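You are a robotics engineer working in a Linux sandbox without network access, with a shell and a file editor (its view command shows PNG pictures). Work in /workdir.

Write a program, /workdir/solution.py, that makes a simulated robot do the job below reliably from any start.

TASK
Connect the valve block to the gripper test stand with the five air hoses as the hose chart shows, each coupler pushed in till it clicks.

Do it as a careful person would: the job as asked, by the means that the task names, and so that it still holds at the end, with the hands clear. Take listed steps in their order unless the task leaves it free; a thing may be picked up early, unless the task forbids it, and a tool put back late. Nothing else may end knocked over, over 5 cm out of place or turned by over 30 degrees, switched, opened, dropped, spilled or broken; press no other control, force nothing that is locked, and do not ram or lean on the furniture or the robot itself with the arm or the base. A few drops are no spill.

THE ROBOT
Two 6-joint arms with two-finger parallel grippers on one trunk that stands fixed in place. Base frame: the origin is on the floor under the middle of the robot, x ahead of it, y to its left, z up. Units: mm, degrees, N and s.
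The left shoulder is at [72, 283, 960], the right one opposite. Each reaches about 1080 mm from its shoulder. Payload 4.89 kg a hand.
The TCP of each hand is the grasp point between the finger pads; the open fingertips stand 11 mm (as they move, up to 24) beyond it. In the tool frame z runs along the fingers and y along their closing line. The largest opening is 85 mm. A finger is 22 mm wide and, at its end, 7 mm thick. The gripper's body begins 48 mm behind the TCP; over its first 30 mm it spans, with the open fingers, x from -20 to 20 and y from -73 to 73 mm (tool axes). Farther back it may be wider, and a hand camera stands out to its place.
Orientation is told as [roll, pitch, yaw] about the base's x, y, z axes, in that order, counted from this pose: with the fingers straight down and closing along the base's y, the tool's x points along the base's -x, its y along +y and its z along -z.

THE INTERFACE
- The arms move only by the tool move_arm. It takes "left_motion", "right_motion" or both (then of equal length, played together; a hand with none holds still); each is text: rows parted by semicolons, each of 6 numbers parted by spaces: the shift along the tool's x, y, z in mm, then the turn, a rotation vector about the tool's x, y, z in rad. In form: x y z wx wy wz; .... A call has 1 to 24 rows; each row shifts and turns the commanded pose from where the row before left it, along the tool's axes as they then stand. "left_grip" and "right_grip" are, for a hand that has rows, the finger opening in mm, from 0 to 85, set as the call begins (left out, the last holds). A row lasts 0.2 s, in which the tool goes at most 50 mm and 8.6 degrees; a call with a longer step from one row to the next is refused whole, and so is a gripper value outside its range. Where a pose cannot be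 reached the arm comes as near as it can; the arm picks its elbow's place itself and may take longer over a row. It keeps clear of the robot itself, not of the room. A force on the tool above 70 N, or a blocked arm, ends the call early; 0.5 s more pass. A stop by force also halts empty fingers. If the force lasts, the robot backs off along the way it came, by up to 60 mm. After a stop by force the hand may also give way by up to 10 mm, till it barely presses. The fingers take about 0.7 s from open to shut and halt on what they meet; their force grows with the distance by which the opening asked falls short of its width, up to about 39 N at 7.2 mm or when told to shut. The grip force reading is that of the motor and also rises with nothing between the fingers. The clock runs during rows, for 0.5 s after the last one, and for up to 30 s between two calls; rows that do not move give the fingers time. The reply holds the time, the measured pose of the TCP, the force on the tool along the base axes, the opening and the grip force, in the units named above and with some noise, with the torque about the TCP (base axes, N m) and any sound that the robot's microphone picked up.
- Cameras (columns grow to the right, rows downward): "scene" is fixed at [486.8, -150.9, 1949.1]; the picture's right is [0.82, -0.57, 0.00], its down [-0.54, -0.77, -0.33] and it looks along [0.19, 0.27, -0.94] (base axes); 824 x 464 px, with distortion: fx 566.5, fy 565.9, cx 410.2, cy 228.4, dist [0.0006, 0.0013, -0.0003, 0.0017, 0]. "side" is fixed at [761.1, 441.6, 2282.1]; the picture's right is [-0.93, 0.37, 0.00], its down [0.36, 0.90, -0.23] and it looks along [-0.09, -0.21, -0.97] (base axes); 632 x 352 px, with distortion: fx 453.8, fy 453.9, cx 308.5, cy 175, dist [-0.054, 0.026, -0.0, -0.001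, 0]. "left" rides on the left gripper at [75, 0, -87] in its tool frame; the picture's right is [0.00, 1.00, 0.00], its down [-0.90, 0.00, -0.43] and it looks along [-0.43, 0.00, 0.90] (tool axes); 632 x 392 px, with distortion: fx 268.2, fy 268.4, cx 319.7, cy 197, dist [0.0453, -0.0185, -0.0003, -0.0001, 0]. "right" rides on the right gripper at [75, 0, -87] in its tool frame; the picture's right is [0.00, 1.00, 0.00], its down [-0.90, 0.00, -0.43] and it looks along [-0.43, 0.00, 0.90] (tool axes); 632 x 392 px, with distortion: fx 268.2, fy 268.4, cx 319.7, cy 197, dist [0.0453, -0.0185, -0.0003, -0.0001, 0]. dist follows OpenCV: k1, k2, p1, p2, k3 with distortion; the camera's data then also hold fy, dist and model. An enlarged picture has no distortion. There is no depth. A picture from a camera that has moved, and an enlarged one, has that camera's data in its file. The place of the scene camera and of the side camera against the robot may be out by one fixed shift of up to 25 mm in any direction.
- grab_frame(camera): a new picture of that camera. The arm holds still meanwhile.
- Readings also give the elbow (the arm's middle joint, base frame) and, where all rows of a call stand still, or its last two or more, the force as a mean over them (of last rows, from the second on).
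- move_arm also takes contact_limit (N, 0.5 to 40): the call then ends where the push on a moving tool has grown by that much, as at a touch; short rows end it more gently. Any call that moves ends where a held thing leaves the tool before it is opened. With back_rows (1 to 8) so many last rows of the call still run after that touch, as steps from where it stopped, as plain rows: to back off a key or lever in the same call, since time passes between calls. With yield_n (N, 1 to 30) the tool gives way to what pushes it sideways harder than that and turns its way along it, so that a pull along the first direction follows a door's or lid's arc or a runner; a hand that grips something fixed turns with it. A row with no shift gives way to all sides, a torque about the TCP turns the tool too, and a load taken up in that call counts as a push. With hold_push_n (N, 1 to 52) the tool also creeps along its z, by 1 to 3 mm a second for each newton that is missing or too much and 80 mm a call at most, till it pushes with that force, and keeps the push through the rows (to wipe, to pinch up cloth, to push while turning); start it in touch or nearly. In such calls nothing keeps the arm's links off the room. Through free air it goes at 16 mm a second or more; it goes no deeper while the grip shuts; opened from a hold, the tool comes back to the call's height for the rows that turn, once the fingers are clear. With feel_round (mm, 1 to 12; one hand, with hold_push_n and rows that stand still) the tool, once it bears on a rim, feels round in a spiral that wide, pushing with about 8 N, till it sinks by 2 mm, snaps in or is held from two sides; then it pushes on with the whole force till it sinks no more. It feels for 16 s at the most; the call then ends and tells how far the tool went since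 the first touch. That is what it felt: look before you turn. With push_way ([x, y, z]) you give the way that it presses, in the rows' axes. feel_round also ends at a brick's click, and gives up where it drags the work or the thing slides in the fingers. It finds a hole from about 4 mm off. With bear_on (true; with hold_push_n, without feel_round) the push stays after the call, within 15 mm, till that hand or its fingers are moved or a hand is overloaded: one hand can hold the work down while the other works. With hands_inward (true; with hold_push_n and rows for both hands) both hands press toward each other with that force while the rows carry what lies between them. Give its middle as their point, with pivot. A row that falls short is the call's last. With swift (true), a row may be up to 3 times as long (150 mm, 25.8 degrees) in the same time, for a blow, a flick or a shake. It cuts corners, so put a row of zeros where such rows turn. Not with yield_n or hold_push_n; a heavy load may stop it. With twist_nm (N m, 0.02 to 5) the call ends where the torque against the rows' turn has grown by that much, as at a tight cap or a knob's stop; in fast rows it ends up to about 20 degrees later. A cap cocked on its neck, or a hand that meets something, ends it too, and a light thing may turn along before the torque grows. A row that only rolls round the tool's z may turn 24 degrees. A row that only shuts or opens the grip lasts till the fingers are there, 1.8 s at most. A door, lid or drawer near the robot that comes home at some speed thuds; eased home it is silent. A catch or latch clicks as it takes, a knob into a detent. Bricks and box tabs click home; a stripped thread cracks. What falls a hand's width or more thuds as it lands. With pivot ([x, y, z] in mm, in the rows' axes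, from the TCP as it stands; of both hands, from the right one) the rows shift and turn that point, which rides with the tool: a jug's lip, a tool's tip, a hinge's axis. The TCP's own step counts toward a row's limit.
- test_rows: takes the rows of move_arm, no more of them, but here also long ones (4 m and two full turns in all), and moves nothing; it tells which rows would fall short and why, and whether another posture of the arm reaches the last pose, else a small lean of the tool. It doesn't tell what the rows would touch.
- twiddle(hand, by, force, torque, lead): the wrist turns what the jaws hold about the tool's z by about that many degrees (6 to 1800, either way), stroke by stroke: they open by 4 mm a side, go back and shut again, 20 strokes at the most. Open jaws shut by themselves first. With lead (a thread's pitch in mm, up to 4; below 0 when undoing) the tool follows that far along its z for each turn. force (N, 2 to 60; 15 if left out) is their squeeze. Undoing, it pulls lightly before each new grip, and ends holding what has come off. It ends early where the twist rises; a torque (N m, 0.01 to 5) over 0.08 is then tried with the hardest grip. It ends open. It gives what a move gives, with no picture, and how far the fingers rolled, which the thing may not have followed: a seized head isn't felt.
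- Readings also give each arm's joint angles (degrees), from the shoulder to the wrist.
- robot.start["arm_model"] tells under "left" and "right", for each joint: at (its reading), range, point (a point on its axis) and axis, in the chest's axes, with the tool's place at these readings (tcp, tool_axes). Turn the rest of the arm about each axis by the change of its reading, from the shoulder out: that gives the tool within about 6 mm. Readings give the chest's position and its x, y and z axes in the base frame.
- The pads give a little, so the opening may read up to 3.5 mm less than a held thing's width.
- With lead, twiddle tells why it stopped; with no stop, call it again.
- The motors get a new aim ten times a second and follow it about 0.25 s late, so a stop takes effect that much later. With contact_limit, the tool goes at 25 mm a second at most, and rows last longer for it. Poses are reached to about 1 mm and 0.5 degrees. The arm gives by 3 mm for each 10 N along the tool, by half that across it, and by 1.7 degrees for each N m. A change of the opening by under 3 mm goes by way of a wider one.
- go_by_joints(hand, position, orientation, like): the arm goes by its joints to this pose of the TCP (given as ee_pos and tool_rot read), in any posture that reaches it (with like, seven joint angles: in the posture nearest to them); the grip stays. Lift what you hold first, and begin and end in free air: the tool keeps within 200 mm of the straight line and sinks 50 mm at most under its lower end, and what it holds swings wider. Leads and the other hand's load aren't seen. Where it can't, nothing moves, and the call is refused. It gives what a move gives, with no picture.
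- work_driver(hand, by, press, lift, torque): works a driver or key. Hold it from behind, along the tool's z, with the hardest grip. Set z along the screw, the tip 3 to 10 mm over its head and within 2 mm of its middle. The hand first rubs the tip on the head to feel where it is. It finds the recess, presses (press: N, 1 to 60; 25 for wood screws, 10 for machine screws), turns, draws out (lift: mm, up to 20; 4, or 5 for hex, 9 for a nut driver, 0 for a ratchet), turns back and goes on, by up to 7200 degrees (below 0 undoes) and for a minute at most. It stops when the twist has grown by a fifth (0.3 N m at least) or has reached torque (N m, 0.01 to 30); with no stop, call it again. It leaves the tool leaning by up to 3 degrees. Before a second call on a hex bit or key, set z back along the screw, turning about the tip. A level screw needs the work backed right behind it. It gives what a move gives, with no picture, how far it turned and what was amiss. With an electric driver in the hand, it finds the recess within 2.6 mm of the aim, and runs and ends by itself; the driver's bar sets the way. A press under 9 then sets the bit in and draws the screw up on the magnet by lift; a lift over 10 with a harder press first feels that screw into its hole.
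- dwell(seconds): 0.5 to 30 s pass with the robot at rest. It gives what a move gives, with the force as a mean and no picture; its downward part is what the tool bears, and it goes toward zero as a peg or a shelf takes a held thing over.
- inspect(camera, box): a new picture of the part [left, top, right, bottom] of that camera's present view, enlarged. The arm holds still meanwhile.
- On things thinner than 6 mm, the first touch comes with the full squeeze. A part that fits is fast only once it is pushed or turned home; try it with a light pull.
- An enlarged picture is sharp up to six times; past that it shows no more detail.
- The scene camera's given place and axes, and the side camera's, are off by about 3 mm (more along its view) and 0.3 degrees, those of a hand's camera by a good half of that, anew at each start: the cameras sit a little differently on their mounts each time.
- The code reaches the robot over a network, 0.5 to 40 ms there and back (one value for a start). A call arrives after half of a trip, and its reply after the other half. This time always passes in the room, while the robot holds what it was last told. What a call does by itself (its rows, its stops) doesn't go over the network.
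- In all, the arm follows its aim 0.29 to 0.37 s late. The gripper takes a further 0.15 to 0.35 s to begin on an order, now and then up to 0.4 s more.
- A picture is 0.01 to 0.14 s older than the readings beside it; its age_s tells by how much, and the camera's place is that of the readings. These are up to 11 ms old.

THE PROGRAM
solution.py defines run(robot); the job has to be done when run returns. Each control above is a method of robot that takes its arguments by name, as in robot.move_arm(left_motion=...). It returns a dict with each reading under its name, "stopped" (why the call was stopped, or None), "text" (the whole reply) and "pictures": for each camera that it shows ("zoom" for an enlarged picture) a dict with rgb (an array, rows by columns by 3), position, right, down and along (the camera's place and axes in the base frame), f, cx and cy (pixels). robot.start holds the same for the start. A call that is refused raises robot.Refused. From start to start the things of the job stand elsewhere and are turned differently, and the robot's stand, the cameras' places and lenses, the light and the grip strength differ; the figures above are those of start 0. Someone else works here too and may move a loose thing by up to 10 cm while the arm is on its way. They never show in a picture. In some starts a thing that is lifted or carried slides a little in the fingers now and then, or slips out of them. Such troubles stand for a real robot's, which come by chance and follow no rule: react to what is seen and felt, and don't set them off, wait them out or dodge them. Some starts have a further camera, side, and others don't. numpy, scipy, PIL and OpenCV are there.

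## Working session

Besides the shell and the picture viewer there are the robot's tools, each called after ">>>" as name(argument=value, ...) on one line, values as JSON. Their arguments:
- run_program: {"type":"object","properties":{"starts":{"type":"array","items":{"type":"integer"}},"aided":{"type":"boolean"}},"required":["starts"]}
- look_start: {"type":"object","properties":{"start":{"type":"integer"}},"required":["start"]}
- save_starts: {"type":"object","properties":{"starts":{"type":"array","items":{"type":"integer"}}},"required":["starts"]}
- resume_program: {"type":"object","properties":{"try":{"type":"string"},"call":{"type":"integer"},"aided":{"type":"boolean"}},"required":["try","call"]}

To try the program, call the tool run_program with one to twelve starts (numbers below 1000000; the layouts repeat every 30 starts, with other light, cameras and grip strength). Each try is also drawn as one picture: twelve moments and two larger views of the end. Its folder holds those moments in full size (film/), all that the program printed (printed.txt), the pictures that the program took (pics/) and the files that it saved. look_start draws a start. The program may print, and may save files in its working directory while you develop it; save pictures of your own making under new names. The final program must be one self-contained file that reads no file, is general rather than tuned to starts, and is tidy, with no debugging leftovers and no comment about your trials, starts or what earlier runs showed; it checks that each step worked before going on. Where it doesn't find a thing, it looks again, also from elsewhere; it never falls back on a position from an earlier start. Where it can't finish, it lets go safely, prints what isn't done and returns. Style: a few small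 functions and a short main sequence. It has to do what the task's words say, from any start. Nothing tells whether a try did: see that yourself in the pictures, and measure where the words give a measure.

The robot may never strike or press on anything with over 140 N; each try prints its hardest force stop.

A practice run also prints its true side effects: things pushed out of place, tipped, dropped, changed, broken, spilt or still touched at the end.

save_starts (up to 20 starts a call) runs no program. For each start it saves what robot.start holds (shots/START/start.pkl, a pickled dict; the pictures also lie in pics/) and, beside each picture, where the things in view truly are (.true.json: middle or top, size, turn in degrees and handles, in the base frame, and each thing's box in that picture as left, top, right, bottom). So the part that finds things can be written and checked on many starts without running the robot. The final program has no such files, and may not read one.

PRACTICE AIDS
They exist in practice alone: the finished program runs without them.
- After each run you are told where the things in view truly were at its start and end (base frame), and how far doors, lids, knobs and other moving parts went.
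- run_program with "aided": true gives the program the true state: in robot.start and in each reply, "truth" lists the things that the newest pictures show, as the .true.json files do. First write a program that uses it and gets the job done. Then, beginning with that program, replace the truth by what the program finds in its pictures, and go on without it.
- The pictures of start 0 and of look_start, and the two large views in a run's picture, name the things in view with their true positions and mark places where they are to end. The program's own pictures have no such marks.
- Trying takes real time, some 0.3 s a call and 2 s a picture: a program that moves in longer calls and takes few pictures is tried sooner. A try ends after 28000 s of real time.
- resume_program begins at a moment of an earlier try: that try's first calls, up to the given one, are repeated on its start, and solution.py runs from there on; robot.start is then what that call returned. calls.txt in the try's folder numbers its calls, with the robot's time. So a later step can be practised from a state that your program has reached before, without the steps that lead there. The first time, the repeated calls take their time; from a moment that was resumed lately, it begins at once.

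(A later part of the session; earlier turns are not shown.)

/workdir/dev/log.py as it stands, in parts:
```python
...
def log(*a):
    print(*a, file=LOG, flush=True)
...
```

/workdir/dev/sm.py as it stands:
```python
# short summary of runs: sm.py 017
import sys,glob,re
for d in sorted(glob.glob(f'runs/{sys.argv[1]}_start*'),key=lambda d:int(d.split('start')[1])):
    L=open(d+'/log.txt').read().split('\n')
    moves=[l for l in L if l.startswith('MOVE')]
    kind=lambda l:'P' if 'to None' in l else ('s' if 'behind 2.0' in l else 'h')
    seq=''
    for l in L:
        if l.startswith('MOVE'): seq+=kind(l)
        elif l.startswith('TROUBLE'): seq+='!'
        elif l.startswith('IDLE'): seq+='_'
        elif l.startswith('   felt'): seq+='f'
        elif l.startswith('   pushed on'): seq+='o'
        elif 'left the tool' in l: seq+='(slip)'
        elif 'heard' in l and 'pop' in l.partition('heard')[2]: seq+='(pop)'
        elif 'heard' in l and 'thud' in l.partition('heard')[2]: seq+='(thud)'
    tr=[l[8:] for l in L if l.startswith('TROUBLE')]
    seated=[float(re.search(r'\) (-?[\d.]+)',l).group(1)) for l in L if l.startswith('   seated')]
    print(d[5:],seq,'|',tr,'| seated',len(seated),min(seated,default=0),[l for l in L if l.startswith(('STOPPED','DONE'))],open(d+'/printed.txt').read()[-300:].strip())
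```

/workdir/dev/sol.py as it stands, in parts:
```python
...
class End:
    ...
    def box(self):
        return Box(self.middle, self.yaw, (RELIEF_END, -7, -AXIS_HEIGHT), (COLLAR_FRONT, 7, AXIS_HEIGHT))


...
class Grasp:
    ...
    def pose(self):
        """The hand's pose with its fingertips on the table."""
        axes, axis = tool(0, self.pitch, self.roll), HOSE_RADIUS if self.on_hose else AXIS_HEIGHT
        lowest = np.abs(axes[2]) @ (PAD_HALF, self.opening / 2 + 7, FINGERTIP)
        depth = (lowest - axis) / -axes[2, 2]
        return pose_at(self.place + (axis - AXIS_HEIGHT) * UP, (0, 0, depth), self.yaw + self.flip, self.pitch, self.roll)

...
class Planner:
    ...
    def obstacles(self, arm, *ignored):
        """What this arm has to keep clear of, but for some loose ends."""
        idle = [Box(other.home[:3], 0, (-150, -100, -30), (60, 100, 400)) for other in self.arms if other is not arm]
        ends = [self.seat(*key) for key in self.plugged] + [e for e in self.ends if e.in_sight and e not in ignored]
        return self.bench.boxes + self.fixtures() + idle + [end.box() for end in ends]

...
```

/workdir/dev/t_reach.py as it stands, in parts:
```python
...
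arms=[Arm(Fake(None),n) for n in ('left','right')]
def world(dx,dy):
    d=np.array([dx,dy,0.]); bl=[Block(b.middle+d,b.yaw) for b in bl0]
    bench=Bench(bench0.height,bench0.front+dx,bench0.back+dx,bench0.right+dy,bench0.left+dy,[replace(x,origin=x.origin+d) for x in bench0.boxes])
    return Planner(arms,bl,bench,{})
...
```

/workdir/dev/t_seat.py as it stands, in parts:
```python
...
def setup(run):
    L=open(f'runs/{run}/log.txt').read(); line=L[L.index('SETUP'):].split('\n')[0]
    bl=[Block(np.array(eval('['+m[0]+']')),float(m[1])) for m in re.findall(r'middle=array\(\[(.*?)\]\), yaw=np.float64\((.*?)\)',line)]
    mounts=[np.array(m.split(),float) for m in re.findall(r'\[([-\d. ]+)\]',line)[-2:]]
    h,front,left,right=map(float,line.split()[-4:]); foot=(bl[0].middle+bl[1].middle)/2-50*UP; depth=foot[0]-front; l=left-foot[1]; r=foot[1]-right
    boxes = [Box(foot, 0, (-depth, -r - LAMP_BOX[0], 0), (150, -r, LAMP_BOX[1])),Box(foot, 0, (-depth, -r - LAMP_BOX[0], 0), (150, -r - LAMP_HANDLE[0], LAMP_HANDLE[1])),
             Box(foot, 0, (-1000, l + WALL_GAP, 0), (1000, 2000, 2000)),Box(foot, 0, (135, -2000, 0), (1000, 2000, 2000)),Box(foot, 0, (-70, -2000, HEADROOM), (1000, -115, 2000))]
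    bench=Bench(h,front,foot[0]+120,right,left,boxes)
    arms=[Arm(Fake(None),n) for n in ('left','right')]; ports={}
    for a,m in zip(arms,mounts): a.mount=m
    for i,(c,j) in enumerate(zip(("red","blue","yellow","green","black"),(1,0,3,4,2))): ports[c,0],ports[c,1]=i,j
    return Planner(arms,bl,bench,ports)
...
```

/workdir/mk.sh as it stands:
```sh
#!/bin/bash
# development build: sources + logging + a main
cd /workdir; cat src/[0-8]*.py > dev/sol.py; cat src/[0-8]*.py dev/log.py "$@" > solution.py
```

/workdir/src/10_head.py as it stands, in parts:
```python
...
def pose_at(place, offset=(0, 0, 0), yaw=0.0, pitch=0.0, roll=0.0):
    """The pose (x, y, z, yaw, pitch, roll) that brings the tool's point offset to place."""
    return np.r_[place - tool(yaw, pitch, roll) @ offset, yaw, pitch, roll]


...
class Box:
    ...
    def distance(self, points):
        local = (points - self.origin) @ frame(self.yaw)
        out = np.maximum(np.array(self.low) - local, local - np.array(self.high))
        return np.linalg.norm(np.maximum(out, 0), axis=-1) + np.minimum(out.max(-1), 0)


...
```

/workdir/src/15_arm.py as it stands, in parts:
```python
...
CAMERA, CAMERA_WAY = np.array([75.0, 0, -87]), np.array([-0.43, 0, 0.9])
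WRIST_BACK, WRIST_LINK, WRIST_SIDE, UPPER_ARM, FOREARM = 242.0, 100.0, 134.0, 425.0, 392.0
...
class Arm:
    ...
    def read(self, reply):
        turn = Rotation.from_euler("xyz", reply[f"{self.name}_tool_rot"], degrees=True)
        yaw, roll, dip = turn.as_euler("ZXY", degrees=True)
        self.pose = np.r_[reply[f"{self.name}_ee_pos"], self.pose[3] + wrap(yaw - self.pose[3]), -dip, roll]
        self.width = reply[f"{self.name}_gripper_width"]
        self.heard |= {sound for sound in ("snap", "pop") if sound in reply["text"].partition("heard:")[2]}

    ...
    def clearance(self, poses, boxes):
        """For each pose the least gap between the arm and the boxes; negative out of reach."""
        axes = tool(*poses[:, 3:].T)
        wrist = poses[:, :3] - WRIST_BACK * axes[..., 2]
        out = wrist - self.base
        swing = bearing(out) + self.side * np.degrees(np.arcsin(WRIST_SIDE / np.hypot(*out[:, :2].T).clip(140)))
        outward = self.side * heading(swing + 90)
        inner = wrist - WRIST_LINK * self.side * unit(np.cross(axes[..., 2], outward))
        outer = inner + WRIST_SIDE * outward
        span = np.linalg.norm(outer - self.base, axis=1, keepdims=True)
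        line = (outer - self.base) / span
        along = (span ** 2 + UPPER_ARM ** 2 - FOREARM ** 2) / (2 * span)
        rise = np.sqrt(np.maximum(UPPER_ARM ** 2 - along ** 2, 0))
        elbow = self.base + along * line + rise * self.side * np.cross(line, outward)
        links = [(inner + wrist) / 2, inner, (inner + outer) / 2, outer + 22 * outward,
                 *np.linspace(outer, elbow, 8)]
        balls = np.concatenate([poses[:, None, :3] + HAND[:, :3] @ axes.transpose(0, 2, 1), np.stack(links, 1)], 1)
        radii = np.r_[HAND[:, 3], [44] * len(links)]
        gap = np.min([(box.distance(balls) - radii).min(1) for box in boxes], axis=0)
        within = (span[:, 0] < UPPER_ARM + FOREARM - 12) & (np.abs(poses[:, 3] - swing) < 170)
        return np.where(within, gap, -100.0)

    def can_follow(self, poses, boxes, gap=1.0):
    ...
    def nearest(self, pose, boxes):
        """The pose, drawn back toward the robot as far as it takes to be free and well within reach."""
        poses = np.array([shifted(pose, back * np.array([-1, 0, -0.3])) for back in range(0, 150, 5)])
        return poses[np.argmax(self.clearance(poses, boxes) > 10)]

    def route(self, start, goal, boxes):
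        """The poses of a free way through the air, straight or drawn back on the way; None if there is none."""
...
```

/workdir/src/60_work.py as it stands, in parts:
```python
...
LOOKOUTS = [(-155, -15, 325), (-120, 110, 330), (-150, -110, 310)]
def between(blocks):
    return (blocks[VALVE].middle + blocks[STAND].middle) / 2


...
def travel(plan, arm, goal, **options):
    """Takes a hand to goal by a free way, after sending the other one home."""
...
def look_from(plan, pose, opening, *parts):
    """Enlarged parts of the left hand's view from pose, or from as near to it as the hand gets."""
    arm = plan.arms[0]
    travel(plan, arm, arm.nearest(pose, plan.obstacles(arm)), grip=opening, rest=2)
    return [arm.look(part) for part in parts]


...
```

```bash
cd /workdir && python - <<'EOF'
def sub(s,a,b):
    assert s.count(a)==1,(s.count(a),a); return s.replace(a,b)
p='src/15_arm.py'; s=open(p).read()
s=sub(s,'''        return poses[np.argmax(self.clearance(poses, boxes) > 10)]''','''        return next(itertools.compress(poses, self.clearance(poses, boxes) > 10), poses[-1])''')
open(p,'w').write(s)
p='src/60_work.py'; s=open(p).read()
s=sub(s,'''    """Enlarged parts of the left hand's view from pose, or from as near to it as the hand gets."""
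    arm = plan.arms[0]
    travel(plan, arm, arm.nearest(pose, plan.obstacles(arm)), grip=opening, rest=2)
''','''    """Enlarged parts of the view from pose, or from as near to it as a hand gets."""
    goals = {arm: arm.nearest(pose, plan.obstacles(arm)) for arm in plan.arms}
    arm = max(goals, key=lambda arm: goals[arm][0])
    travel(plan, arm, goals[arm], grip=opening, rest=2)
''')
open(p,'w').write(s)
EOF
./mk.sh; cat > dev/t_x.py <<'EOF'
import sys; sys.path.insert(0,'dev')
from t_reach import *
for dy in (0,50,100):
  p=world(100,dy)
  for q in [pose_at(p.blocks[1].middle+(-85,0,200),CAMERA)]+[pose_at(between(p.blocks)+off,pitch=-5) for off in LOOKOUTS]:
    print(dy,[((a.nearest(q,p.obstacles(a))-q)[0], len(a.route(a.home,a.nearest(q,p.obstacles(a)),p.obstacles(a)) or [])) for a in arms])
EOF
python dev/t_x.py | sed 's/np.float64//g'
```

```text
0 [((-60.0), 1), ((-5.0), 1)]
0 [((-20.0), 1), ((-85.0), 1)]
0 [((-10.0), 1), ((-145.0), 0)]
0 [((-65.0), 1), ((-25.0), 1)]
50 [((-35.0), 1), ((-25.0), 1)]
50 [((0.0), 1), ((-120.0), 1)]
50 [((0.0), 1), ((-145.0), 0)]
50 [((-35.0), 1), ((-50.0), 1)]
100 [((-10.0), 1), ((-50.0), 1)]
100 [((0.0), 1), ((-145.0), 0)]
100 [((0.0), 1), ((-145.0), 0)]
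100 [((-15.0), 1), ((-80.0), 1)]
```

>>> run_program(starts=[24,25,26,27,28,30,31,33,34,35])

```text
start 24: the program ran to its end; ended at 208 s after 121 calls; force stops 0; side effects: none; picture: runs/018_start24/film.png
truly, at the start (base frame, mm): green air hose middle [763.0, 402.0, 863.0]; green coupler middle [891.0, 440.0, 866.0], turned -89.0 degrees; green coupler middle [892.0, 368.0, 866.0], turned -89.0 degrees; red air hose middle [591.0, 188.0, 863.0]; red coupler middle [706.0, 254.0, 866.0], turned -75.0 degrees; red coupler middle [724.0, 185.0, 866.0], turned -75.0 degrees; black air hose middle [625.0, 90.0, 863.0]; black coupler middle [748.0, 141.0, 866.0], turned -83.0 degrees; black coupler middle [757.0, 70.0, 866.0], turned -83.0 degrees; blue air hose middle [620.0, -121.0, 863.0]; blue coupler middle [743.0, -51.0, 866.0], turned -74.0 degrees; blue coupler middle [744.0, -123.0, 866.0], turned -74.0 degrees; yellow air hose middle [569.0, -227.0, 863.0]; yellow coupler middle [675.0, -170.0, 866.0], turned -84.0 degrees; yellow coupler middle [714.0, -236.0, 866.0], turned -85.0 degrees
truly, at the end (base frame, mm): green air hose middle [763.0, 402.0, 863.0]; green coupler middle [891.0, 440.0, 866.0], turned -89.0 degrees; green coupler middle [892.0, 368.0, 866.0], turned -89.0 degrees; red air hose middle [734.0, 122.0, 891.0]; red coupler middle [832.0, 290.0, 910.0], turned -90.0 degrees; red coupler middle [832.0, -20.0, 910.0], turned -90.0 degrees; black air hose middle [719.0, 61.0, 885.0]; black coupler middle [832.0, 130.0, 910.0], turned -90.0 degrees; black coupler middle [832.0, -60.0, 910.0], turned -90.0 degrees; blue air hose middle [664.0, 68.0, 863.0]; blue coupler middle [689.0, 282.0, 866.0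], turned -7.0 degrees; blue coupler middle [759.0, -125.0, 866.0], turned -149.0 degrees; yellow air hose middle [571.0, -220.0, 863.0]; yellow coupler middle [678.0, -164.0, 866.0], turned -89.0 degrees; yellow coupler middle [714.0, -236.0, 866.0], turned -85.0 degrees; hose chart middle [989.0, 61.0, 1019.0], turned -87.0 degrees
Stopped, as the left hand has no free way.  Not plugged in: blue at the test stand, blue at the valve block, green at the test stand, green at the valve block, yellow at the test stand, yellow at the valve block.

start 25: the program ran to its end; ended at 436 s after 223 calls; force stops 0; side effects: none; picture: runs/018_start25/film.png
truly, at the start (base frame, mm): green air hose middle [726.0, 485.0, 863.0]; green coupler middle [859.0, 499.0, 866.0], turned -100.0 degrees; green coupler middle [847.0, 428.0, 866.0], turned -100.0 degrees; red air hose middle [655.0, 282.0, 863.0]; red coupler middle [786.0, 341.0, 866.0], turned -79.0 degrees; red coupler middle [771.0, 278.0, 866.0], turned -70.0 degrees; black air hose middle [686.0, 186.0, 864.0]; black coupler middle [811.0, 151.0, 866.0], turned -119.0 degrees; black coupler middle [789.0, 105.0, 866.0], turned -115.0 degrees; blue air hose middle [560.0, 73.0, 863.0]; blue coupler middle [683.0, 123.0, 866.0], turned -84.0 degrees; blue coupler middle [691.0, 52.0, 866.0], turned -84.0 degrees; yellow air hose middle [722.0, -274.0, 863.0]; yellow coupler middle [829.0, -195.0, 866.0], turned -70.0 degrees; yellow coupler middle [854.0, -263.0, 866.0], turned -70.0 degrees
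truly, at the end (base frame, mm): green air hose middle [726.0, 485.0, 863.0]; green coupler middle [859.0, 499.0, 866.0], turned -100.0 degrees; green coupler middle [847.0, 428.0, 866.0], turned -100.0 degrees; red air hose middle [665.0, 403.0, 876.0]; red coupler middle [832.0, 340.0, 910.0], turned -90.0 degrees; red coupler middle [610.0, 289.0, 866.0], turned -150.0 degrees; black air hose middle [712.0, 91.0, 884.0]; black coupler middle [832.0, 180.0, 910.0], turned -90.0 degrees; black coupler middle [831.0, -10.0, 910.0], turned -92.0 degrees; blue air hose middle [716.0, 187.0, 887.0]; blue coupler middle [832.0, 300.0, 911.0], turned -89.0 degrees; blue coupler middle [830.0, 70.0, 910.0], turned -92.0 degrees; yellow air hose middle [722.0, -274.0, 863.0]; yellow coupler middle [829.0, -195.0, 866.0], turned -70.0 degrees; yellow coupler middle [854.0, -263.0, 866.0], turned -70.0 degrees; hose chart middle [995.0, 113.0, 1019.0], turned -89.0 degrees
Stopped, as the left hand has no free way.  Not plugged in: green at the test stand, green at the valve block, red at the test stand, yellow at the test stand, yellow at the valve block.

start 26: the program ran to its end; ended at 139 s after 81 calls; force stops 0; side effects: none; picture: runs/018_start26/film.png
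truly, at the start (base frame, mm): green air hose middle [602.0, 347.0, 863.0]; green coupler middle [730.0, 387.0, 866.0], turned -88.0 degrees; green coupler middle [732.0, 315.0, 866.0], turned -88.0 degrees; red air hose middle [617.0, 157.0, 863.0]; red coupler middle [735.0, 218.0, 866.0], turned -79.0 degrees; red coupler middle [750.0, 148.0, 866.0], turned -79.0 degrees; black air hose middle [541.0, 135.0, 863.0]; black coupler middle [672.0, 162.0, 866.0], turned -95.0 degrees; black coupler middle [666.0, 88.0, 866.0], turned -94.0 degrees; blue air hose middle [617.0, 59.0, 864.0]; blue coupler middle [745.0, 87.0, 866.0], turned -93.0 degrees; blue coupler middle [741.0, 15.0, 866.0], turned -93.0 degrees; yellow air hose middle [672.0, -163.0, 863.0]; yellow coupler middle [803.0, -137.0, 866.0], turned -95.0 degrees; yellow coupler middle [797.0, -209.0, 866.0], turned -95.0 degrees
truly, at the end (base frame, mm): green air hose middle [602.0, 347.0, 863.0]; green coupler middle [730.0, 387.0, 866.0], turned -88.0 degrees; green coupler middle [732.0, 315.0, 866.0], turned -88.0 degrees; red air hose middle [617.0, 157.0, 863.0]; red coupler middle [735.0, 218.0, 866.0], turned -79.0 degrees; red coupler middle [750.0, 148.0, 866.0], turned -79.0 degrees; black air hose middle [514.0, 146.0, 860.0]; black coupler middle [662.0, 157.0, 866.0], turned -90.0 degrees; black coupler middle [587.0, 22.0, 866.0], turned -133.0 degrees; blue air hose middle [679.0, 21.0, 878.0]; blue coupler middle [760.0, 100.0, 866.0], turned -72.0 degrees; blue coupler middle [832.0, 20.0, 910.0], turned -90.0 degrees; yellow air hose middle [672.0, -163.0, 863.0]; yellow coupler middle [803.0, -137.0, 866.0], turned -95.0 degrees; yellow coupler middle [797.0, -209.0,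 866.0], turned -95.0 degrees; hose chart middle [1001.0, 37.0, 1019.0], turned -89.0 degrees
Stopped, as the left hand has no free way.  Not plugged in: black at the test stand, black at the valve block, blue at the valve block, green at the test stand, green at the valve block, red at the test stand, red at the valve block, yellow at the test stand, yellow at the valve block.

start 27: the program ran to its end; ended at 84 s after 52 calls; force stops 0; side effects: none; picture: runs/018_start27/film.png
truly, at the start (base frame, mm): green air hose middle [588.0, 312.0, 863.0]; green coupler middle [702.0, 380.0, 866.0], turned -75.0 degrees; green coupler middle [721.0, 311.0, 866.0], turned -75.0 degrees; red air hose middle [657.0, 175.0, 863.0]; red coupler middle [758.0, 262.0, 866.0], turned -65.0 degrees; red coupler middle [789.0, 197.0, 866.0], turned -65.0 degrees; black air hose middle [654.0, 60.0, 863.0]; black coupler middle [785.0, 81.0, 866.0], turned -96.0 degrees; black coupler middle [777.0, 10.0, 866.0], turned -97.0 degrees; blue air hose middle [601.0, -90.0, 863.0]; blue coupler middle [694.0, 4.0, 866.0], turned -61.0 degrees; blue coupler middle [730.0, -57.0, 866.0], turned -60.0 degrees; yellow air hose middle [561.0, -168.0, 864.0]; yellow coupler middle [663.0, -83.0, 866.0], turned -65.0 degrees; yellow coupler middle [693.0, -148.0, 866.0], turned -65.0 degrees
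truly, at the end (base frame, mm): green air hose middle [588.0, 312.0, 863.0]; green coupler middle [702.0, 380.0, 866.0], turned -75.0 degrees; green coupler middle [721.0, 311.0, 866.0], turned -75.0 degrees; red air hose middle [657.0, 175.0, 863.0]; red coupler middle [758.0, 262.0, 866.0], turned -65.0 degrees; red coupler middle [789.0, 197.0, 866.0], turned -65.0 degrees; black air hose middle [654.0, 60.0, 863.0]; black coupler middle [785.0, 81.0, 866.0], turned -96.0 degrees; black coupler middle [777.0, 10.0, 866.0], turned -97.0 degrees; blue air hose middle [601.0, -90.0, 863.0]; blue coupler middle [694.0, 4.0, 866.0], turned -61.0 degrees; blue coupler middle [730.0, -57.0, 866.0], turned -60.0 degrees; yellow air hose middle [670.0, -129.0, 875.0]; yellow coupler middle [698.0, -16.0, 866.0], turned -49.0 degrees; yellow coupler middle [832.0, -100.0, 910.0], turned -90.0 degrees; hose chart middle [995.0, 65.0, 1019.0], turned -89.0 degrees
Stopped, as the left hand has no free way.  Not plugged in: black at the test stand, black at the valve block, blue at the test stand, blue at the valve block, green at the test stand, green at the valve block, red at the test stand, red at the valve block, yellow at the valve block.

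start 28: the program ran to its end; ended at 491 s after 270 calls; force stops 0; side effects: none; picture: runs/018_start28/film.png
truly, at the start (base frame, mm): green air hose middle [562.0, 383.0, 863.0]; green coupler middle [668.0, 463.0, 866.0], turned -68.0 degrees; green coupler middle [694.0, 396.0, 866.0], turned -68.0 degrees; red air hose middle [664.0, 274.0, 863.0]; red coupler middle [764.0, 362.0, 866.0], turned -64.0 degrees; red coupler middle [795.0, 297.0, 866.0], turned -64.0 degrees; black air hose middle [663.0, 91.0, 864.0]; black coupler middle [764.0, 185.0, 866.0], turned -65.0 degrees; black coupler middle [791.0, 114.0, 866.0], turned -59.0 degrees; blue air hose middle [582.0, 67.0, 863.0]; blue coupler middle [665.0, 167.0, 866.0], turned -56.0 degrees; blue coupler middle [709.0, 114.0, 866.0], turned -57.0 degrees; yellow air hose middle [686.0, -24.0, 863.0]; yellow coupler middle [815.0, -61.0, 866.0], turned -122.0 degrees; yellow coupler middle [777.0, -122.0, 866.0], turned -122.0 degrees
truly, at the end (base frame, mm): green air hose middle [731.0, 118.0, 889.0]; green coupler middle [832.0, 270.0, 910.0], turned -90.0 degrees; green coupler middle [832.0, -40.0, 911.0], turned -90.0 degrees; red air hose middle [732.0, 234.0, 886.0]; red coupler middle [832.0, 390.0, 910.0], turned -90.0 degrees; red coupler middle [832.0, 80.0, 910.0], turned -90.0 degrees; black air hose middle [713.0, 135.0, 881.0]; black coupler middle [832.0, 230.0, 910.0], turned -90.0 degrees; black coupler middle [832.0, 40.0, 910.0], turned -90.0 degrees; blue air hose middle [716.0, 233.0, 885.0]; blue coupler middle [832.0, 350.0, 910.0], turned -90.0 degrees; blue coupler middle [831.0, 120.0, 911.0], turned -90.0 degrees; yellow air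 hose middle [730.0, 154.0, 891.0]; yellow coupler middle [832.0, 310.0, 910.0], turned -90.0 degrees; yellow coupler middle [832.0, 0.0, 910.0], turned -90.0 degrees; hose chart middle [996.0, 172.0, 1019.0], turned -91.0 degrees
Stopped, as the left hand has no free way.  Not plugged in: none that is known.

start 30: the program ran to its end; ended at 264 s after 141 calls; force stops 0; side effects: none; picture: runs/018_start30/film.png
truly, at the start (base frame, mm): green air hose middle [739.0, 338.0, 863.0]; green coupler middle [830.0, 435.0, 866.0], turned -59.0 degrees; green coupler middle [867.0, 373.0, 866.0], turned -59.0 degrees; red air hose middle [678.0, 173.0, 863.0]; red coupler middle [794.0, 240.0, 866.0], turned -74.0 degrees; red coupler middle [810.0, 171.0, 866.0], turned -83.0 degrees; black air hose middle [667.0, 88.0, 864.0]; black coupler middle [799.0, 99.0, 866.0], turned -99.0 degrees; black coupler middle [786.0, 28.0, 866.0], turned -103.0 degrees; blue air hose middle [549.0, -38.0, 862.0]; blue coupler middle [672.0, 13.0, 866.0], turned -83.0 degrees; blue coupler middle [681.0, -59.0, 866.0], turned -83.0 degrees; yellow air hose middle [761.0, -315.0, 863.0]; yellow coupler middle [865.0, -232.0, 866.0], turned -67.0 degrees; yellow coupler middle [893.0, -298.0, 866.0], turned -67.0 degrees
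truly, at the end (base frame, mm): green air hose middle [739.0, 338.0, 863.0]; green coupler middle [830.0, 435.0, 866.0], turned -59.0 degrees; green coupler middle [867.0, 373.0, 866.0], turned -59.0 degrees; red air hose middle [734.0, 121.0, 891.0]; red coupler middle [832.0, 290.0, 910.0], turned -89.0 degrees; red coupler middle [832.0, -20.0, 910.0], turned -90.0 degrees; black air hose middle [719.0, 61.0, 885.0]; black coupler middle [832.0, 130.0, 910.0], turned -90.0 degrees; black coupler middle [832.0, -60.0, 910.0], turned -90.0 degrees; blue air hose middle [523.0, 110.0, 861.0]; blue coupler middle [652.0, 223.0, 866.0], turned -53.0 degrees; blue coupler middle [607.0, -37.0, 866.0], turned -140.0 degrees; yellow air hose middle [761.0, -315.0, 863.0]; yellow coupler middle [865.0, -232.0, 866.0], turned -67.0 degrees; yellow coupler middle [893.0, -298.0, 866.0], turned -67.0 degrees; hose chart middle [1001.0, 96.0, 1019.0], turned -90.0 degrees
Stopped, as the left hand has no free way.  Not plugged in: blue at the test stand, blue at the valve block, green at the test stand, green at the valve block, yellow at the test stand, yellow at the valve block.

start 31: the program ran to its end; ended at 282 s after 159 calls; force stops 0; side effects: none; picture: runs/018_start31/film.png
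truly, at the start (base frame, mm): green air hose middle [660.0, 475.0, 863.0]; green coupler middle [791.0, 498.0, 866.0], turned -96.0 degrees; green coupler middle [783.0, 426.0, 866.0], turned -96.0 degrees; red air hose middle [626.0, 230.0, 863.0]; red coupler middle [749.0, 282.0, 866.0], turned -83.0 degrees; red coupler middle [758.0, 210.0, 866.0], turned -83.0 degrees; black air hose middle [665.0, 110.0, 863.0]; black coupler middle [793.0, 144.0, 866.0], turned -91.0 degrees; black coupler middle [793.0, 72.0, 866.0], turned -91.0 degrees; blue air hose middle [620.0, -62.0, 863.0]; blue coupler middle [731.0, 12.0, 866.0], turned -72.0 degrees; blue coupler middle [753.0, -57.0, 866.0], turned -72.0 degrees; yellow air hose middle [658.0, -233.0, 863.0]; yellow coupler middle [745.0, -133.0, 866.0], turned -57.0 degrees; yellow coupler middle [785.0, -193.0, 866.0], turned -57.0 degrees
truly, at the end (base frame, mm): green air hose middle [660.0, 475.0, 863.0]; green coupler middle [791.0, 498.0, 866.0], turned -96.0 degrees; green coupler middle [783.0, 426.0, 866.0], turned -96.0 degrees; red air hose middle [734.0, 173.0, 889.0]; red coupler middle [832.0, 340.0, 910.0], turned -90.0 degrees; red coupler middle [832.0, 30.0, 909.0], turned -90.0 degrees; black air hose middle [720.0, 112.0, 884.0]; black coupler middle [832.0, 180.0, 910.0], turned -90.0 degrees; black coupler middle [832.0, -10.0, 910.0], turned -90.0 degrees; blue air hose middle [716.0, 186.0, 886.0]; blue coupler middle [832.0, 300.0, 910.0], turned -90.0 degrees; blue coupler middle [832.0, 70.0, 910.0], turned -90.0 degrees; yellow air hose middle [658.0, -233.0, 863.0]; yellow coupler middle [745.0, -133.0, 866.0], turned -57.0 degrees; yellow coupler middle [785.0, -193.0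, 866.0], turned -57.0 degrees; hose chart middle [999.0, 132.0, 1019.0], turned -89.0 degrees
Stopped, as the left hand has no free way.  Not plugged in: green at the test stand, green at the valve block, yellow at the test stand, yellow at the valve block.

start 33: the program ran to its end; ended at 184 s after 106 calls; force stops 0; side effects: none; picture: runs/018_start33/film.png
truly, at the start (base frame, mm): green air hose middle [572.0, 310.0, 863.0]; green coupler middle [668.0, 402.0, 866.0], turned -62.0 degrees; green coupler middle [702.0, 339.0, 866.0], turned -62.0 degrees; red air hose middle [658.0, 183.0, 863.0]; red coupler middle [763.0, 265.0, 866.0], turned -67.0 degrees; red coupler middle [790.0, 199.0, 866.0], turned -67.0 degrees; black air hose middle [628.0, 73.0, 863.0]; black coupler middle [755.0, 111.0, 866.0], turned -89.0 degrees; black coupler middle [757.0, 39.0, 866.0], turned -89.0 degrees; blue air hose middle [619.0, -129.0, 863.0]; blue coupler middle [735.0, -64.0, 866.0], turned -77.0 degrees; blue coupler middle [751.0, -134.0, 866.0], turned -77.0 degrees; yellow air hose middle [556.0, -289.0, 863.0]; yellow coupler middle [650.0, -195.0, 866.0], turned -60.0 degrees; yellow coupler middle [686.0, -257.0, 866.0], turned -60.0 degrees
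truly, at the end (base frame, mm): green air hose middle [572.0, 310.0, 863.0]; green coupler middle [668.0, 402.0, 866.0], turned -62.0 degrees; green coupler middle [702.0, 339.0, 866.0], turned -62.0 degrees; red air hose middle [732.0, 135.0, 887.0]; red coupler middle [832.0, 290.0, 910.0], turned -90.0 degrees; red coupler middle [832.0, -20.0, 910.0], turned -90.0 degrees; black air hose middle [659.0, 143.0, 872.0]; black coupler middle [832.0, 130.0, 910.0], turned -90.0 degrees; black coupler middle [658.0, 9.0, 866.0], turned -143.0 degrees; blue air hose middle [619.0, -129.0, 863.0]; blue coupler middle [735.0, -64.0, 866.0], turned -77.0 degrees; blue coupler middle [751.0, -134.0, 866.0], turned -77.0 degrees; yellow air hose middle [556.0, -289.0, 863.0]; yellow coupler middle [650.0, -195.0, 866.0], turned -60.0 degrees; yellow coupler middle [686.0, -257.0, 866.0], turned -60.0 degrees; hose chart middle [998.0, 80.0, 1019.0], turned -91.0 degrees
Stopped, as the left hand has no free way.  Not plugged in: black at the test stand, blue at the test stand, blue at the valve block, green at the test stand, green at the valve block, yellow at the test stand, yellow at the valve block.

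start 34: the program ran to its end; ended at 61 s after 37 calls; force stops 0; side effects: none; picture: runs/018_start34/film.png
truly, at the start (base frame, mm): green air hose middle [630.0, 370.0, 863.0]; green coupler middle [742.0, 442.0, 866.0], turned -73.0 degrees; green coupler middle [763.0, 373.0, 866.0], turned -73.0 degrees; red air hose middle [658.0, 221.0, 863.0]; red coupler middle [790.0, 233.0, 866.0], turned -100.0 degrees; red coupler middle [778.0, 162.0, 866.0], turned -100.0 degrees; black air hose middle [680.0, 74.0, 863.0]; black coupler middle [813.0, 67.0, 866.0], turned -109.0 degrees; black coupler middle [790.0, -1.0, 866.0], turned -109.0 degrees; blue air hose middle [670.0, -98.0, 863.0]; blue coupler middle [798.0, -62.0, 866.0], turned -90.0 degrees; blue coupler middle [798.0, -134.0, 866.0], turned -90.0 degrees; yellow air hose middle [547.0, -262.0, 862.0]; yellow coupler middle [669.0, -210.0, 866.0], turned -82.0 degrees; yellow coupler middle [679.0, -281.0, 866.0], turned -82.0 degrees
truly, at the end (base frame, mm): green air hose middle [630.0, 370.0, 863.0]; green coupler middle [742.0, 442.0, 866.0], turned -73.0 degrees; green coupler middle [763.0, 373.0, 866.0], turned -73.0 degrees; red air hose middle [658.0, 221.0, 863.0]; red coupler middle [790.0, 233.0, 866.0], turned -100.0 degrees; red coupler middle [778.0, 162.0, 866.0], turned -100.0 degrees; black air hose middle [680.0, 74.0, 863.0]; black coupler middle [813.0, 67.0, 866.0], turned -109.0 degrees; black coupler middle [790.0, -1.0, 866.0], turned -109.0 degrees; blue air hose middle [670.0, -98.0, 863.0]; blue coupler middle [798.0, -62.0, 866.0], turned -90.0 degrees; blue coupler middle [798.0, -134.0, 866.0], turned -90.0 degrees; yellow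 air hose middle [547.0, -262.0, 862.0]; yellow coupler middle [669.0, -210.0, 866.0], turned -82.0 degrees; yellow coupler middle [679.0, -281.0, 866.0], turned -82.0 degrees; hose chart middle [998.0, 89.0, 1019.0], turned -88.0 degrees
Stopped, as the left hand has no free way.  Not plugged in: black at the test stand, black at the valve block, blue at the test stand, blue at the valve block, green at the test stand, green at the valve block, red at the test stand, red at the valve block, yellow at the test stand, yellow at the valve block.

start 35: the program ran to its end; ended at 60 s after 37 calls; force stops 0; side effects: none; picture: runs/018_start35/film.png
truly, at the start (base frame, mm): green air hose middle [707.0, 370.0, 863.0]; green coupler middle [819.0, 442.0, 866.0], turned -73.0 degrees; green coupler middle [840.0, 373.0, 866.0], turned -73.0 degrees; red air hose middle [658.0, 201.0, 863.0]; red coupler middle [790.0, 220.0, 866.0], turned -97.0 degrees; red coupler middle [780.0, 148.0, 866.0], turned -97.0 degrees; black air hose middle [650.0, 16.0, 863.0]; black coupler middle [762.0, 88.0, 866.0], turned -73.0 degrees; black coupler middle [783.0, 20.0, 866.0], turned -73.0 degrees; blue air hose middle [621.0, -103.0, 863.0]; blue coupler middle [754.0, -72.0, 866.0], turned -92.0 degrees; blue coupler middle [744.0, -144.0, 866.0], turned -89.0 degrees; yellow air hose middle [545.0, -191.0, 862.0]; yellow coupler middle [677.0, -160.0, 866.0], turned -91.0 degrees; yellow coupler middle [669.0, -224.0, 866.0], turned -90.0 degrees
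truly, at the end (base frame, mm): green air hose middle [707.0, 370.0, 863.0]; green coupler middle [819.0, 442.0, 866.0], turned -73.0 degrees; green coupler middle [840.0, 373.0, 866.0], turned -73.0 degrees; red air hose middle [658.0, 201.0, 863.0]; red coupler middle [790.0, 220.0, 866.0], turned -97.0 degrees; red coupler middle [780.0, 148.0, 866.0], turned -97.0 degrees; black air hose middle [650.0, 16.0, 863.0]; black coupler middle [762.0, 88.0, 866.0], turned -73.0 degrees; black coupler middle [783.0, 20.0, 866.0], turned -73.0 degrees; blue air hose middle [621.0, -103.0, 863.0]; blue coupler middle [754.0, -72.0, 866.0], turned -92.0 degrees; blue coupler middle [744.0, -144.0, 866.0], turned -89.0 degrees; yellow air hose middle [545.0, -191.0, 862.0]; yellow coupler middle [677.0, -160.0, 866.0], turned -91.0 degrees; yellow coupler middle [669.0, -224.0, 866.0], turned -90.0 degrees; hose chart middle [1001.0, 78.0, 1019.0], turned -91.0 degrees
Stopped, as the left hand has no free way.  Not plugged in: black at the test stand, black at the valve block, blue at the test stand, blue at the valve block, green at the test stand, green at the valve block, red at the test stand, red at the valve block, yellow at the test stand, yellow at the valve block.
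```

```bash
cd /workdir && python dev/sm.py 018 | cut -c1-150; cat > dev/t_x.py <<'EOF'
import sys; sys.path.insert(0,'dev')
from t_seat import *
for s in (34,35,27,26):
    run=f'018_start{s}'; plan=setup(run); L=[l for l in open(f'runs/{run}/log.txt') if ' l rows' in l][-1]
    p=np.array(eval(re.findall(r'\[[-\d., ]+\]',L)[1])); r=eval(re.findall(r'\[[-\d., ]+\]',L)[2])
    a=plan.arms[0]; a.read({'left_ee_pos':p,'left_tool_rot':r,'left_gripper_width':4,'text':''}); print(s,a.pose,a.clearance(a.pose[None],plan.obstacles(a)))
EOF
python dev/t_x.py
```

```text
018_start24 PPPsPo | [] | seated 0 0 ['DONE 4 {}'] Stopped, as the left hand has no free way.  Not plugged in: blue at the test stand, blue at the val
018_start25 PPPhPfPh(pop)hPoh!hP!h! | ['it does not lie as expected', 'it does not lie as expected', 'the left hand has no free way'] | seated 5 0.23 
018_start26 hhP | [] | seated 0 0 ['DONE 1 {}'] Stopped, as the left hand has no free way.  Not plugged in: black at the test stand, black at the valv
018_start27 P | [] | seated 0 0 ['DONE 1 {}'] Stopped, as the left hand has no free way.  Not plugged in: black at the test stand, black at the valve 
018_start28 sPhPhPPPoPPsPPPo | [] | seated 0 0 ['DONE 10 {}'] Stopped, as the left hand has no free way.  Not plugged in: none that is known.
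018_start30 PPsPssP | [] | seated 0 0 ['DONE 4 {}'] Stopped, as the left hand has no free way.  Not plugged in: blue at the test stand, blue at the va
018_start31 PPPsPPPs! | ['the left hand has no free way'] | seated 0 0 ["DONE 6 {('yellow', 0): 1}"] Stopped, as the left hand has no free way.  Not p
018_start33 PPPohs! | ['the left hand has no free way'] | seated 0 0 ["DONE 3 {('blue', 0): 1}"] Stopped, as the left hand has no free way.  Not plugg
018_start34 P! | ['the left hand has no free way'] | seated 0 0 ["DONE 0 {('black', 0): 1}"] the left hand has no free way.  Not plugged in: black at 
018_start35 P! | ['the left hand has no free way'] | seated 0 0 ["DONE 0 {('red', 0): 1}"] the left hand has no free way.  Not plugged in: black at th
34 [ 671.    59.7 1230.1    0.1   -4.8    0.1] [88.2]
35 [ 675.5   61.6 1225.7   -0.1   -4.9    0. ] [85.9]
27 [ 817.6  -97.2 1002.9    0.1    5.7   -7. ] [-100.]
26 [ 670.9   59.3 1229.9    0.    -4.9   -0.1] [87.5]
```

```bash
cd /workdir && python - <<'EOF'
def sub(s,a,b):
    assert s.count(a)==1,(s.count(a),a); return s.replace(a,b)
p='src/15_arm.py'; s=open(p).read()
s=sub(s,'''        """For each pose the least gap between the arm and the boxes; negative out of reach."""''','''        """For each pose the least gap between the arm and the boxes, or the limits of its reach."""''')
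s=sub(s,'''        gap = np.min([(box.distance(balls) - radii).min(1) for box in boxes], axis=0)
        within = (span[:, 0] < UPPER_ARM + FOREARM - 12) & (np.abs(poses[:, 3] - swing) < 170)
        return np.where(within, gap, -100.0)
''','''        limits = [UPPER_ARM + FOREARM - 10 - span[:, 0], 2 * (172 - np.abs(poses[:, 3] - swing))]
        return np.min([(box.distance(balls) - radii).min(1) for box in boxes] + limits, axis=0)
''')
open(p,'w').write(s)
EOF
for s in 24 25 28 33; do echo == $s; grep -B4 -A3 "   pushed on\|   felt" runs/018_start$s/log.txt | sed 's/head pan, tilt: \[[^]]*\]//; s/(left hand): the force on the tool changed by as much as was asked; the commanded pose now l//' | grep -v picture | cut -c1-220; done
```

```text
== 24
   before [-4.6 -0.3  0.5]
  [118] t=202 l rows=19 {'contact_limit': 14} [822.9, -60.3, 929.2] [0.1, -5.7, 0.4] f [4.9, 1.3, 0.0] w 14.2 31.2  stopped in row 15 
   pushed [ 7.6 -0.1 -0.1] set()
  [119] t=205 l rows=13 {'contact_limit': 24} [824.8, -60.6, 929.5] [0.5, -5.1, 0.3] f [-2.0, 1.5, 2.3] w 14.2 30.7  heard: snap stopped in row 12 
   pushed on [ 9.3 -0.3 -0.1] {'snap'}
  [120] t=206 l rows=1 {'left_grip': 22.0} [825.1, -60.6, 929.2] [0.5, -5.2, 0.3] f [-0.52, 0.37, 0.56] w 22.7 0.0 
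  [121] t=208 l rows=5  [816.4, -61.1, 1003.4] [0.4, -5.3, 0.3] f [-0.3, -0.2, -0.7] w 22.7 0.1 
DONE 4 {}
== 25
   before [-4.   0.2  0.2]
  [122] t=220 l rows=19 {'contact_limit': 14} [815.9, 180.1, 930.0] [0.0, -5.8, -0.2] f [-4.1, 0.1, -1.2] w 13.8 21.2  stopped in row 10 
   pushed [0.7 0.4 0.6] set()
  [123] t=226 l rows=2 {'hold_push_n': 20, 'feel_round': 5, 'push_way': [-0.9949, 0.0036, 0.1011]} [826.0, 179.8, 928.0] [-0.3, -3.3, 0.2] f [-8.12, 0.19, -0.27] w 13.8 20.9 the left tool went since the first touch: [9.8
   felt [10.   0.2 -2.7] {'snap'}
  [124] t=228 l rows=1 {'left_grip': 22.0} [825.9, 179.8, 928.0] [-0.3, -3.3, 0.3] f [-0.12, 0.1, -0.1] w 21.4 0.1 
  [125] t=230 l rows=6  [818.5, 179.3, 1004.0] [-0.3, -3.3, 0.3] f [-0.2, -0.7, -0.4] w 21.4 0.0 
  [126] t=232 l rows=9 {'left_grip': 4} [690.3, 109.2, 1235.8] [0.0, 5.0, 0.1] f [-1.42, 0.04, 0.67] w 3.3 0.1 
--
   before [-3.8 -0.1 -0.3]
  [192] t=372 l rows=19 {'contact_limit': 14} [823.6, 299.6, 929.6] [0.0, -5.7, 0.3] f [3.7, 0.3, -0.6] w 13.5 20.8  stopped in row 13 
   pushed [ 7.1  0.2 -0. ] set()
  [193] t=374 l rows=13 {'contact_limit': 24} [826.3, 299.4, 928.8] [0.3, -5.6, 0.3] f [-1.1, 0.4, -0.6] w 13.5 20.8  heard: snap stopped in row 11 
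   pushed on [ 9.8  0.1 -0.9] {'snap'}
  [194] t=376 l rows=1 {'left_grip': 22.0} [826.2, 298.9, 929.6] [0.0, -6.0, 0.1] f [0.22, 0.91, -0.75] w 22.2 0.0 
  [195] t=378 l rows=6  [816.6, 299.4, 1004.2] [0.0, -6.0, 0.1] f [0.1, -0.1, 0.7] w 22.2 0.0 
  [196] t=381 l rows=10 {'left_grip': 4} [687.9, 112.8, 1234.9] [-0.3, 4.4, -0.2] f [-1.02, -0.23, 1.14] w 2.6 0.1 
== 28
   before [-4.4 -0.2 -0.4]
  [163] t=296 l rows=19 {'contact_limit': 14} [823.2, 119.8, 930.1] [-0.1, -5.7, 0.0] f [3.1, -1.2, -1.0] w 13.9 39.1  stopped in row 16 
   pushed [8.6 0.7 0.8] set()
  [164] t=298 l rows=12 {'contact_limit': 24} [825.7, 119.6, 930.0] [0.2, -5.3, 0.0] f [-3.6, 1.1, 2.2] w 13.9 39.1  heard: snap stopped in row 11 
   pushed on [11.   0.6  0.5] {'snap'}
  [165] t=300 l rows=1 {'left_grip': 22.0} [825.6, 119.6, 929.9] [0.2, -5.3, 0.1] f [-0.09, 0.02, -0.35] w 22.5 0.1 
  [166] t=302 l rows=5  [818.2, 120.6, 1003.5] [0.2, -5.4, 0.1] f [-0.2, -0.5, 0.2] w 22.5 0.1 
  [167] t=304 l rows=8 {'left_grip': 4} [690.8, 158.1, 1233.7] [0.1, 5.1, 0.1] f [-1.06, 0.16, 1.06] w 4.3 0.1 
--
   before [-4.  -0.4 -0.3]
  [267] t=484 l rows=19 {'contact_limit': 14} [826.8, -40.5, 929.7] [0.3, -5.9, 0.3] f [4.7, 0.2, -0.4] w 14.0 39.0  stopped in row 17 
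   pushed [11.5  0.7 -0.2] set()
  [268] t=487 l rows=10 {'contact_limit': 24} [828.8, -40.4, 929.8] [0.2, -5.0, 0.0] f [-21.58, 7.04, 2.48] w 14.0 39.1  heard: snap
   pushed on [13.2  0.6 -0.5] {'snap'}
  [269] t=489 l rows=1 {'left_grip': 22.0} [828.7, -40.3, 929.8] [0.2, -5.1, 0.0] f [-0.21, 0.08, 0.21] w 22.5 0.1 
  [270] t=491 l rows=5  [827.0, -40.1, 1002.4] [0.1, -6.1, 0.0] f [0.5, -0.9, 1.1] w 22.5 0.0 
DONE 10 {}
== 33
   before [-3.4 -0.1 -0.1]
  [85] t=143 l rows=19 {'contact_limit': 14} [822.4, -20.6, 928.8] [0.4, -5.7, 0.2] f [3.1, 2.9, 0.6] w 14.1 39.9 stopped in row 14 
   pushed [ 9.2 -0.7 -0.5] set()
  [86] t=146 l rows=12 {'contact_limit': 24} [824.3, -20.5, 929.1] [0.2, -5.2, 0.3] f [-21.82, 6.68, 3.05] w 14.1 40.0 heard: snap
   pushed on [10.9 -0.6 -0.5] {'snap'}
  [87] t=148 l rows=1 {'left_grip': 22.0} [824.3, -20.4, 929.1] [0.2, -5.1, 0.3] f [-0.06, 0.21, 0.24] w 22.4 0.1
  [88] t=150 l rows=6  [822.9, -19.7, 1004.4] [0.1, -6.1, -0.2] f [1.2, 0.2, -0.7] w 22.4 0.1
  [89] t=153 l rows=9 {'left_grip': 4} [669.1, 60.9, 1227.7] [-0.4, 4.8, -0.2] f [-0.9, 0.32, 0.39] w 4.8 0.0
```

```bash
cd /workdir && grep -v "^  \[" runs/018_start25/log.txt | cut -c1-170 | tail -n +26 | grep -v "   down\|   before"; grep -B9 -A2 "heard: pop" runs/018_start25/log.txt | sed 's/head pan, tilt: \[[^]]*\]//; s/(left hand): the force on the tool changed by as much as was asked; the commanded pose now l//' | cut -c1-220; grep "picture.*\[0, 0" runs/018_start25/log.txt | awk '{printf $3" "}'
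```

```text
ENDS red0:784,339,12 red1:769,276,21 yellow0:827,-195,22 yellow1:851,-262,23 green0:855,496,-11 green1:843,426,-10 blue0:681,122,6 blue1:689,51,6 black0:809,152,-29 black
MOVE 0 ('red', 0) left [782.3 338.9 866.2] 12 behind 2.0 6 0 0 to None
   closer [782.3 339.7 866.2] 11 was [782.3 338.9 866.2] 12 room 12.0 was 12.0 reach True
   pushed [10.3  0.2  0.1] {'snap'}
ENDS red1:773,276,23 yellow0:827,-195,22 yellow1:851,-262,23 green0:855,496,-10 green1:843,426,-10 blue0:681,122,5 blue1:689,51,6 black0:809,152,-29 black1:787,106,-25
MOVE 1 ('blue', 1) left [687.2  50.5 866.2] 6 behind 2.0 6 0 0 to None
   closer [687.2  50.9 866.2] 7 was [687.2  50.5 866.2] 6 room 12.0 was 12.0 reach True
   pushed [10.2  0.3 -0.1] {'snap'}
ENDS red1:774,275,23 yellow0:826,-195,22 yellow1:851,-261,22 green0:854,496,-10 green1:843,426,-10 blue0:692,132,16 black0:809,152,-28 black1:786,105,-26
MOVE 2 ('black', 1) left [784.4 106.4 866.2] -26 behind 2.0 6 0 0 to None
   closer [785.4 106.8 866.2] -26 was [784.4 106.4 866.2] -26 room 12.0 was 12.0 reach True
   pushed [10.5  0.5 -0.3] {'snap'}
ENDS red1:803,185,5 yellow0:826,-193,24 yellow1:850,-260,24 green0:856,497,-9 green1:844,426,-10 blue0:714,159,45 black0:842,147,-26
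MOVE 3 ('blue', 0) left [685.7 130.  866.2] 45 behind 40.0 0 0 0 to (array([597.3,  41.6, 866.2]), 45)
   closer [685.7 130.  866.2] 45 was [685.7 130.  866.2] 45 room 15.0 was 16.0 reach True
ENDS red1:721,101,-19 yellow0:827,-194,22 yellow1:851,-261,23 green0:854,496,-11 green1:843,426,-10 blue0:600,102,101 black0:742,57,-51
MOVE 4 ('black', 0) left [740.6  58.3 866.2] -51 behind 2.0 6 0 0 to None
   closer [740.1  59.4 866.2] -51 was [740.6  58.3 866.2] -51 room 12.0 was 12.0 reach True
   pushed [0.7 0.4 0.6] set()
   felt [10.   0.2 -2.7] {'snap'}
ENDS red1:797,194,22 yellow0:827,-195,22 yellow1:851,-261,23 green0:855,496,-11 green1:843,426,-10 blue0:595,108,111
MOVE 5 ('blue', 0) left [595.6 106.6 866.2] 111 behind 2.0 6 0 0 to None
   closer [595.4 106.8 866.2] 112 was [595.6 106.6 866.2] 111 room 12.0 was 12.0 reach True
   pushed [ 8.9  0.2 -0.2] {'snap'}
ENDS red1:797,192,19 yellow0:826,-194,22 yellow1:851,-261,22 green0:854,496,-11 green1:843,426,-9
MOVE 6 ('red', 1) left [680.4 192.3 866.2] -24 behind 120.0 0 0 0 to (array([566. , 242.7, 866.2]), -24)
   closer [680.4 192.3 866.2] -27 was [680.4 192.3 866.2] -24 room 13.0 was 5.5 reach True
ENDS red1:756,188,24 yellow0:827,-195,22 yellow1:851,-262,23 green0:854,496,-11 green1:843,426,-10
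MOVE 7 ('red', 1) left [629.9 211.1 866.2] -47 behind 140.0 0 0 0 to (array([579.6, 368.3, 866.2]), -72)
   closer [630.6 211.8 866.2] -47 was [629.9 211.1 866.2] -47 room 12.0 was 15.0 reach True
   seated ('blue', 0) 0.23 [ 4. -6.  0.] -4
   seated ('red', 0) 0.9 [0. 0. 0.] -4
   seated ('black', 0) 0.88 [-0.  1.  0.] -4
   seated ('black', 1) 0.8 [-1.  2.  0.] -9
   seated ('blue', 1) 0.89 [-1.  1.  0.] -9
ENDS red1:645,244,-51 yellow0:827,-195,22 yellow1:851,-262,22 green0:855,496,-11 green1:843,426,-10 blue0:631,308,85
MOVE 8 ('blue', 0) left [631.3 306.4 866.2] 85 behind 2.0 6 0 0 to None
   closer [631.1 305.4 866.2] 85 was [631.3 306.4 866.2] 85 room 4.0 was 6.0 reach True
   pushed [ 7.1  0.2 -0. ] set()
   pushed on [ 9.8  0.1 -0.9] {'snap'}
ENDS red1:645,244,-52 yellow0:826,-194,22 yellow1:851,-261,23 green0:854,496,-11 green1:843,426,-10
MOVE 9 ('red', 1) left [620.3 275.3 866.2] -53 behind 40.0 0 0 0 to (array([580.9, 327. , 866.2]), -53)
   closer [621.1 275.9 866.2] -53 was [620.3 275.3 866.2] -53 room -10.0 was 16.0 reach True
TROUBLE it does not lie as expected
ENDS red1:646,243,-51 yellow0:826,-195,22 yellow1:851,-261,23 green0:854,496,-10 green1:842,426,-10
MOVE 10 ('red', 1) left [609.7 291.  866.2] -64 behind 60.0 0 0 0 to (array([581. , 349.3, 866.2]), -64)
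   closer [611.5 291.9 866.2] -64 was [609.7 291.  866.2] -64 room 16.0 was 16.0 reach True
ENDS red1:609,291,-61 yellow0:827,-194,23 yellow1:851,-261,22 green0:854,496,-11 green1:843,426,-10
MOVE 11 ('red', 1) left [607.8 292.4 866.2] -61 behind 2.0 6 0 0 to None
   closer [608.3 293.  866.2] -60 was [607.8 292.4 866.2] -61 room -8.0 was 12.0 reach True
TROUBLE it does not lie as expected
ENDS red1:609,290,-60 yellow0:827,-196,21 yellow1:851,-262,23 green0:855,496,-10 green1:843,426,-10
MOVE 12 ('red', 1) left [589.9 324.8 866.2] -65 behind 40.0 0 0 0 to (array([562.7, 383.9, 866.2]), -65)
TROUBLE the left hand has no free way
DONE 5 {('red', 1): 3}
  [150] t=278 l rows=2  [679.3, 192.9, 899.6] [0.1, -0.4, -26.9] f [-0.2, 0.0, -0.6] w 14.7 0.1 
  [151] t=279 l rows=2  [680.4, 192.9, 898.6] [0.1, -0.4, -26.9] f [0.8, -0.8, -0.3] w 14.7 0.0 
  [152] t=282 l rows=12 {'contact_limit': 3} [681.1, 193.9, 884.3] [0.1, -0.4, -26.9] f [-0.4, -0.5, 1.0] w 14.7 0.0  stopped in row 12 
   down [ 0.7  1.6  0.1 -0.1  0.4  0.1]
  [153] t=283 l rows=1 {'left_grip': 0} [681.0, 193.9, 884.3] [0.1, -0.4, -26.9] f [0.11, -0.07, 0.18] w 2.7 20.5 
  [154] t=286 l rows=15 {'contact_limit': 6} [642.8, 209.7, 892.7] [-0.1, -0.2, -25.8] f [2.8, 0.3, 0.2] w 2.7 20.7  stopped in row 13 
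  [155] t=288 l rows=5 {'contact_limit': 4} [643.5, 210.2, 885.1] [-0.1, -0.3, -25.8] f [4.2, 0.4, 1.3] w 2.7 20.7 
  [156] t=290 l rows=1 {'left_grip': 14.0} [645.1, 210.6, 886.0] [-0.1, -0.3, -25.8] f [2.53, 0.03, 0.61] w 13.8 0.2 
  [157] t=293 l rows=7  [646.7, 208.9, 1000.9] [0.2, -0.4, -25.6] f [16.5, 0.0, -7.2] w 14.2 0.0 
  [158] t=295 l rows=8 {'left_grip': 4} [689.3, 108.9, 1236.3] [0.1, 5.0, 0.1] f [-0.91, 0.16, 1.57] w 4.4 0.0  heard: pop
  [159] picture 49 left [0, 0, 330, 290]
  [160] picture 50 left [302, 0, 632, 290]
16 21 26 31 33 36 41 46 49 54 59 62 65 68 
```

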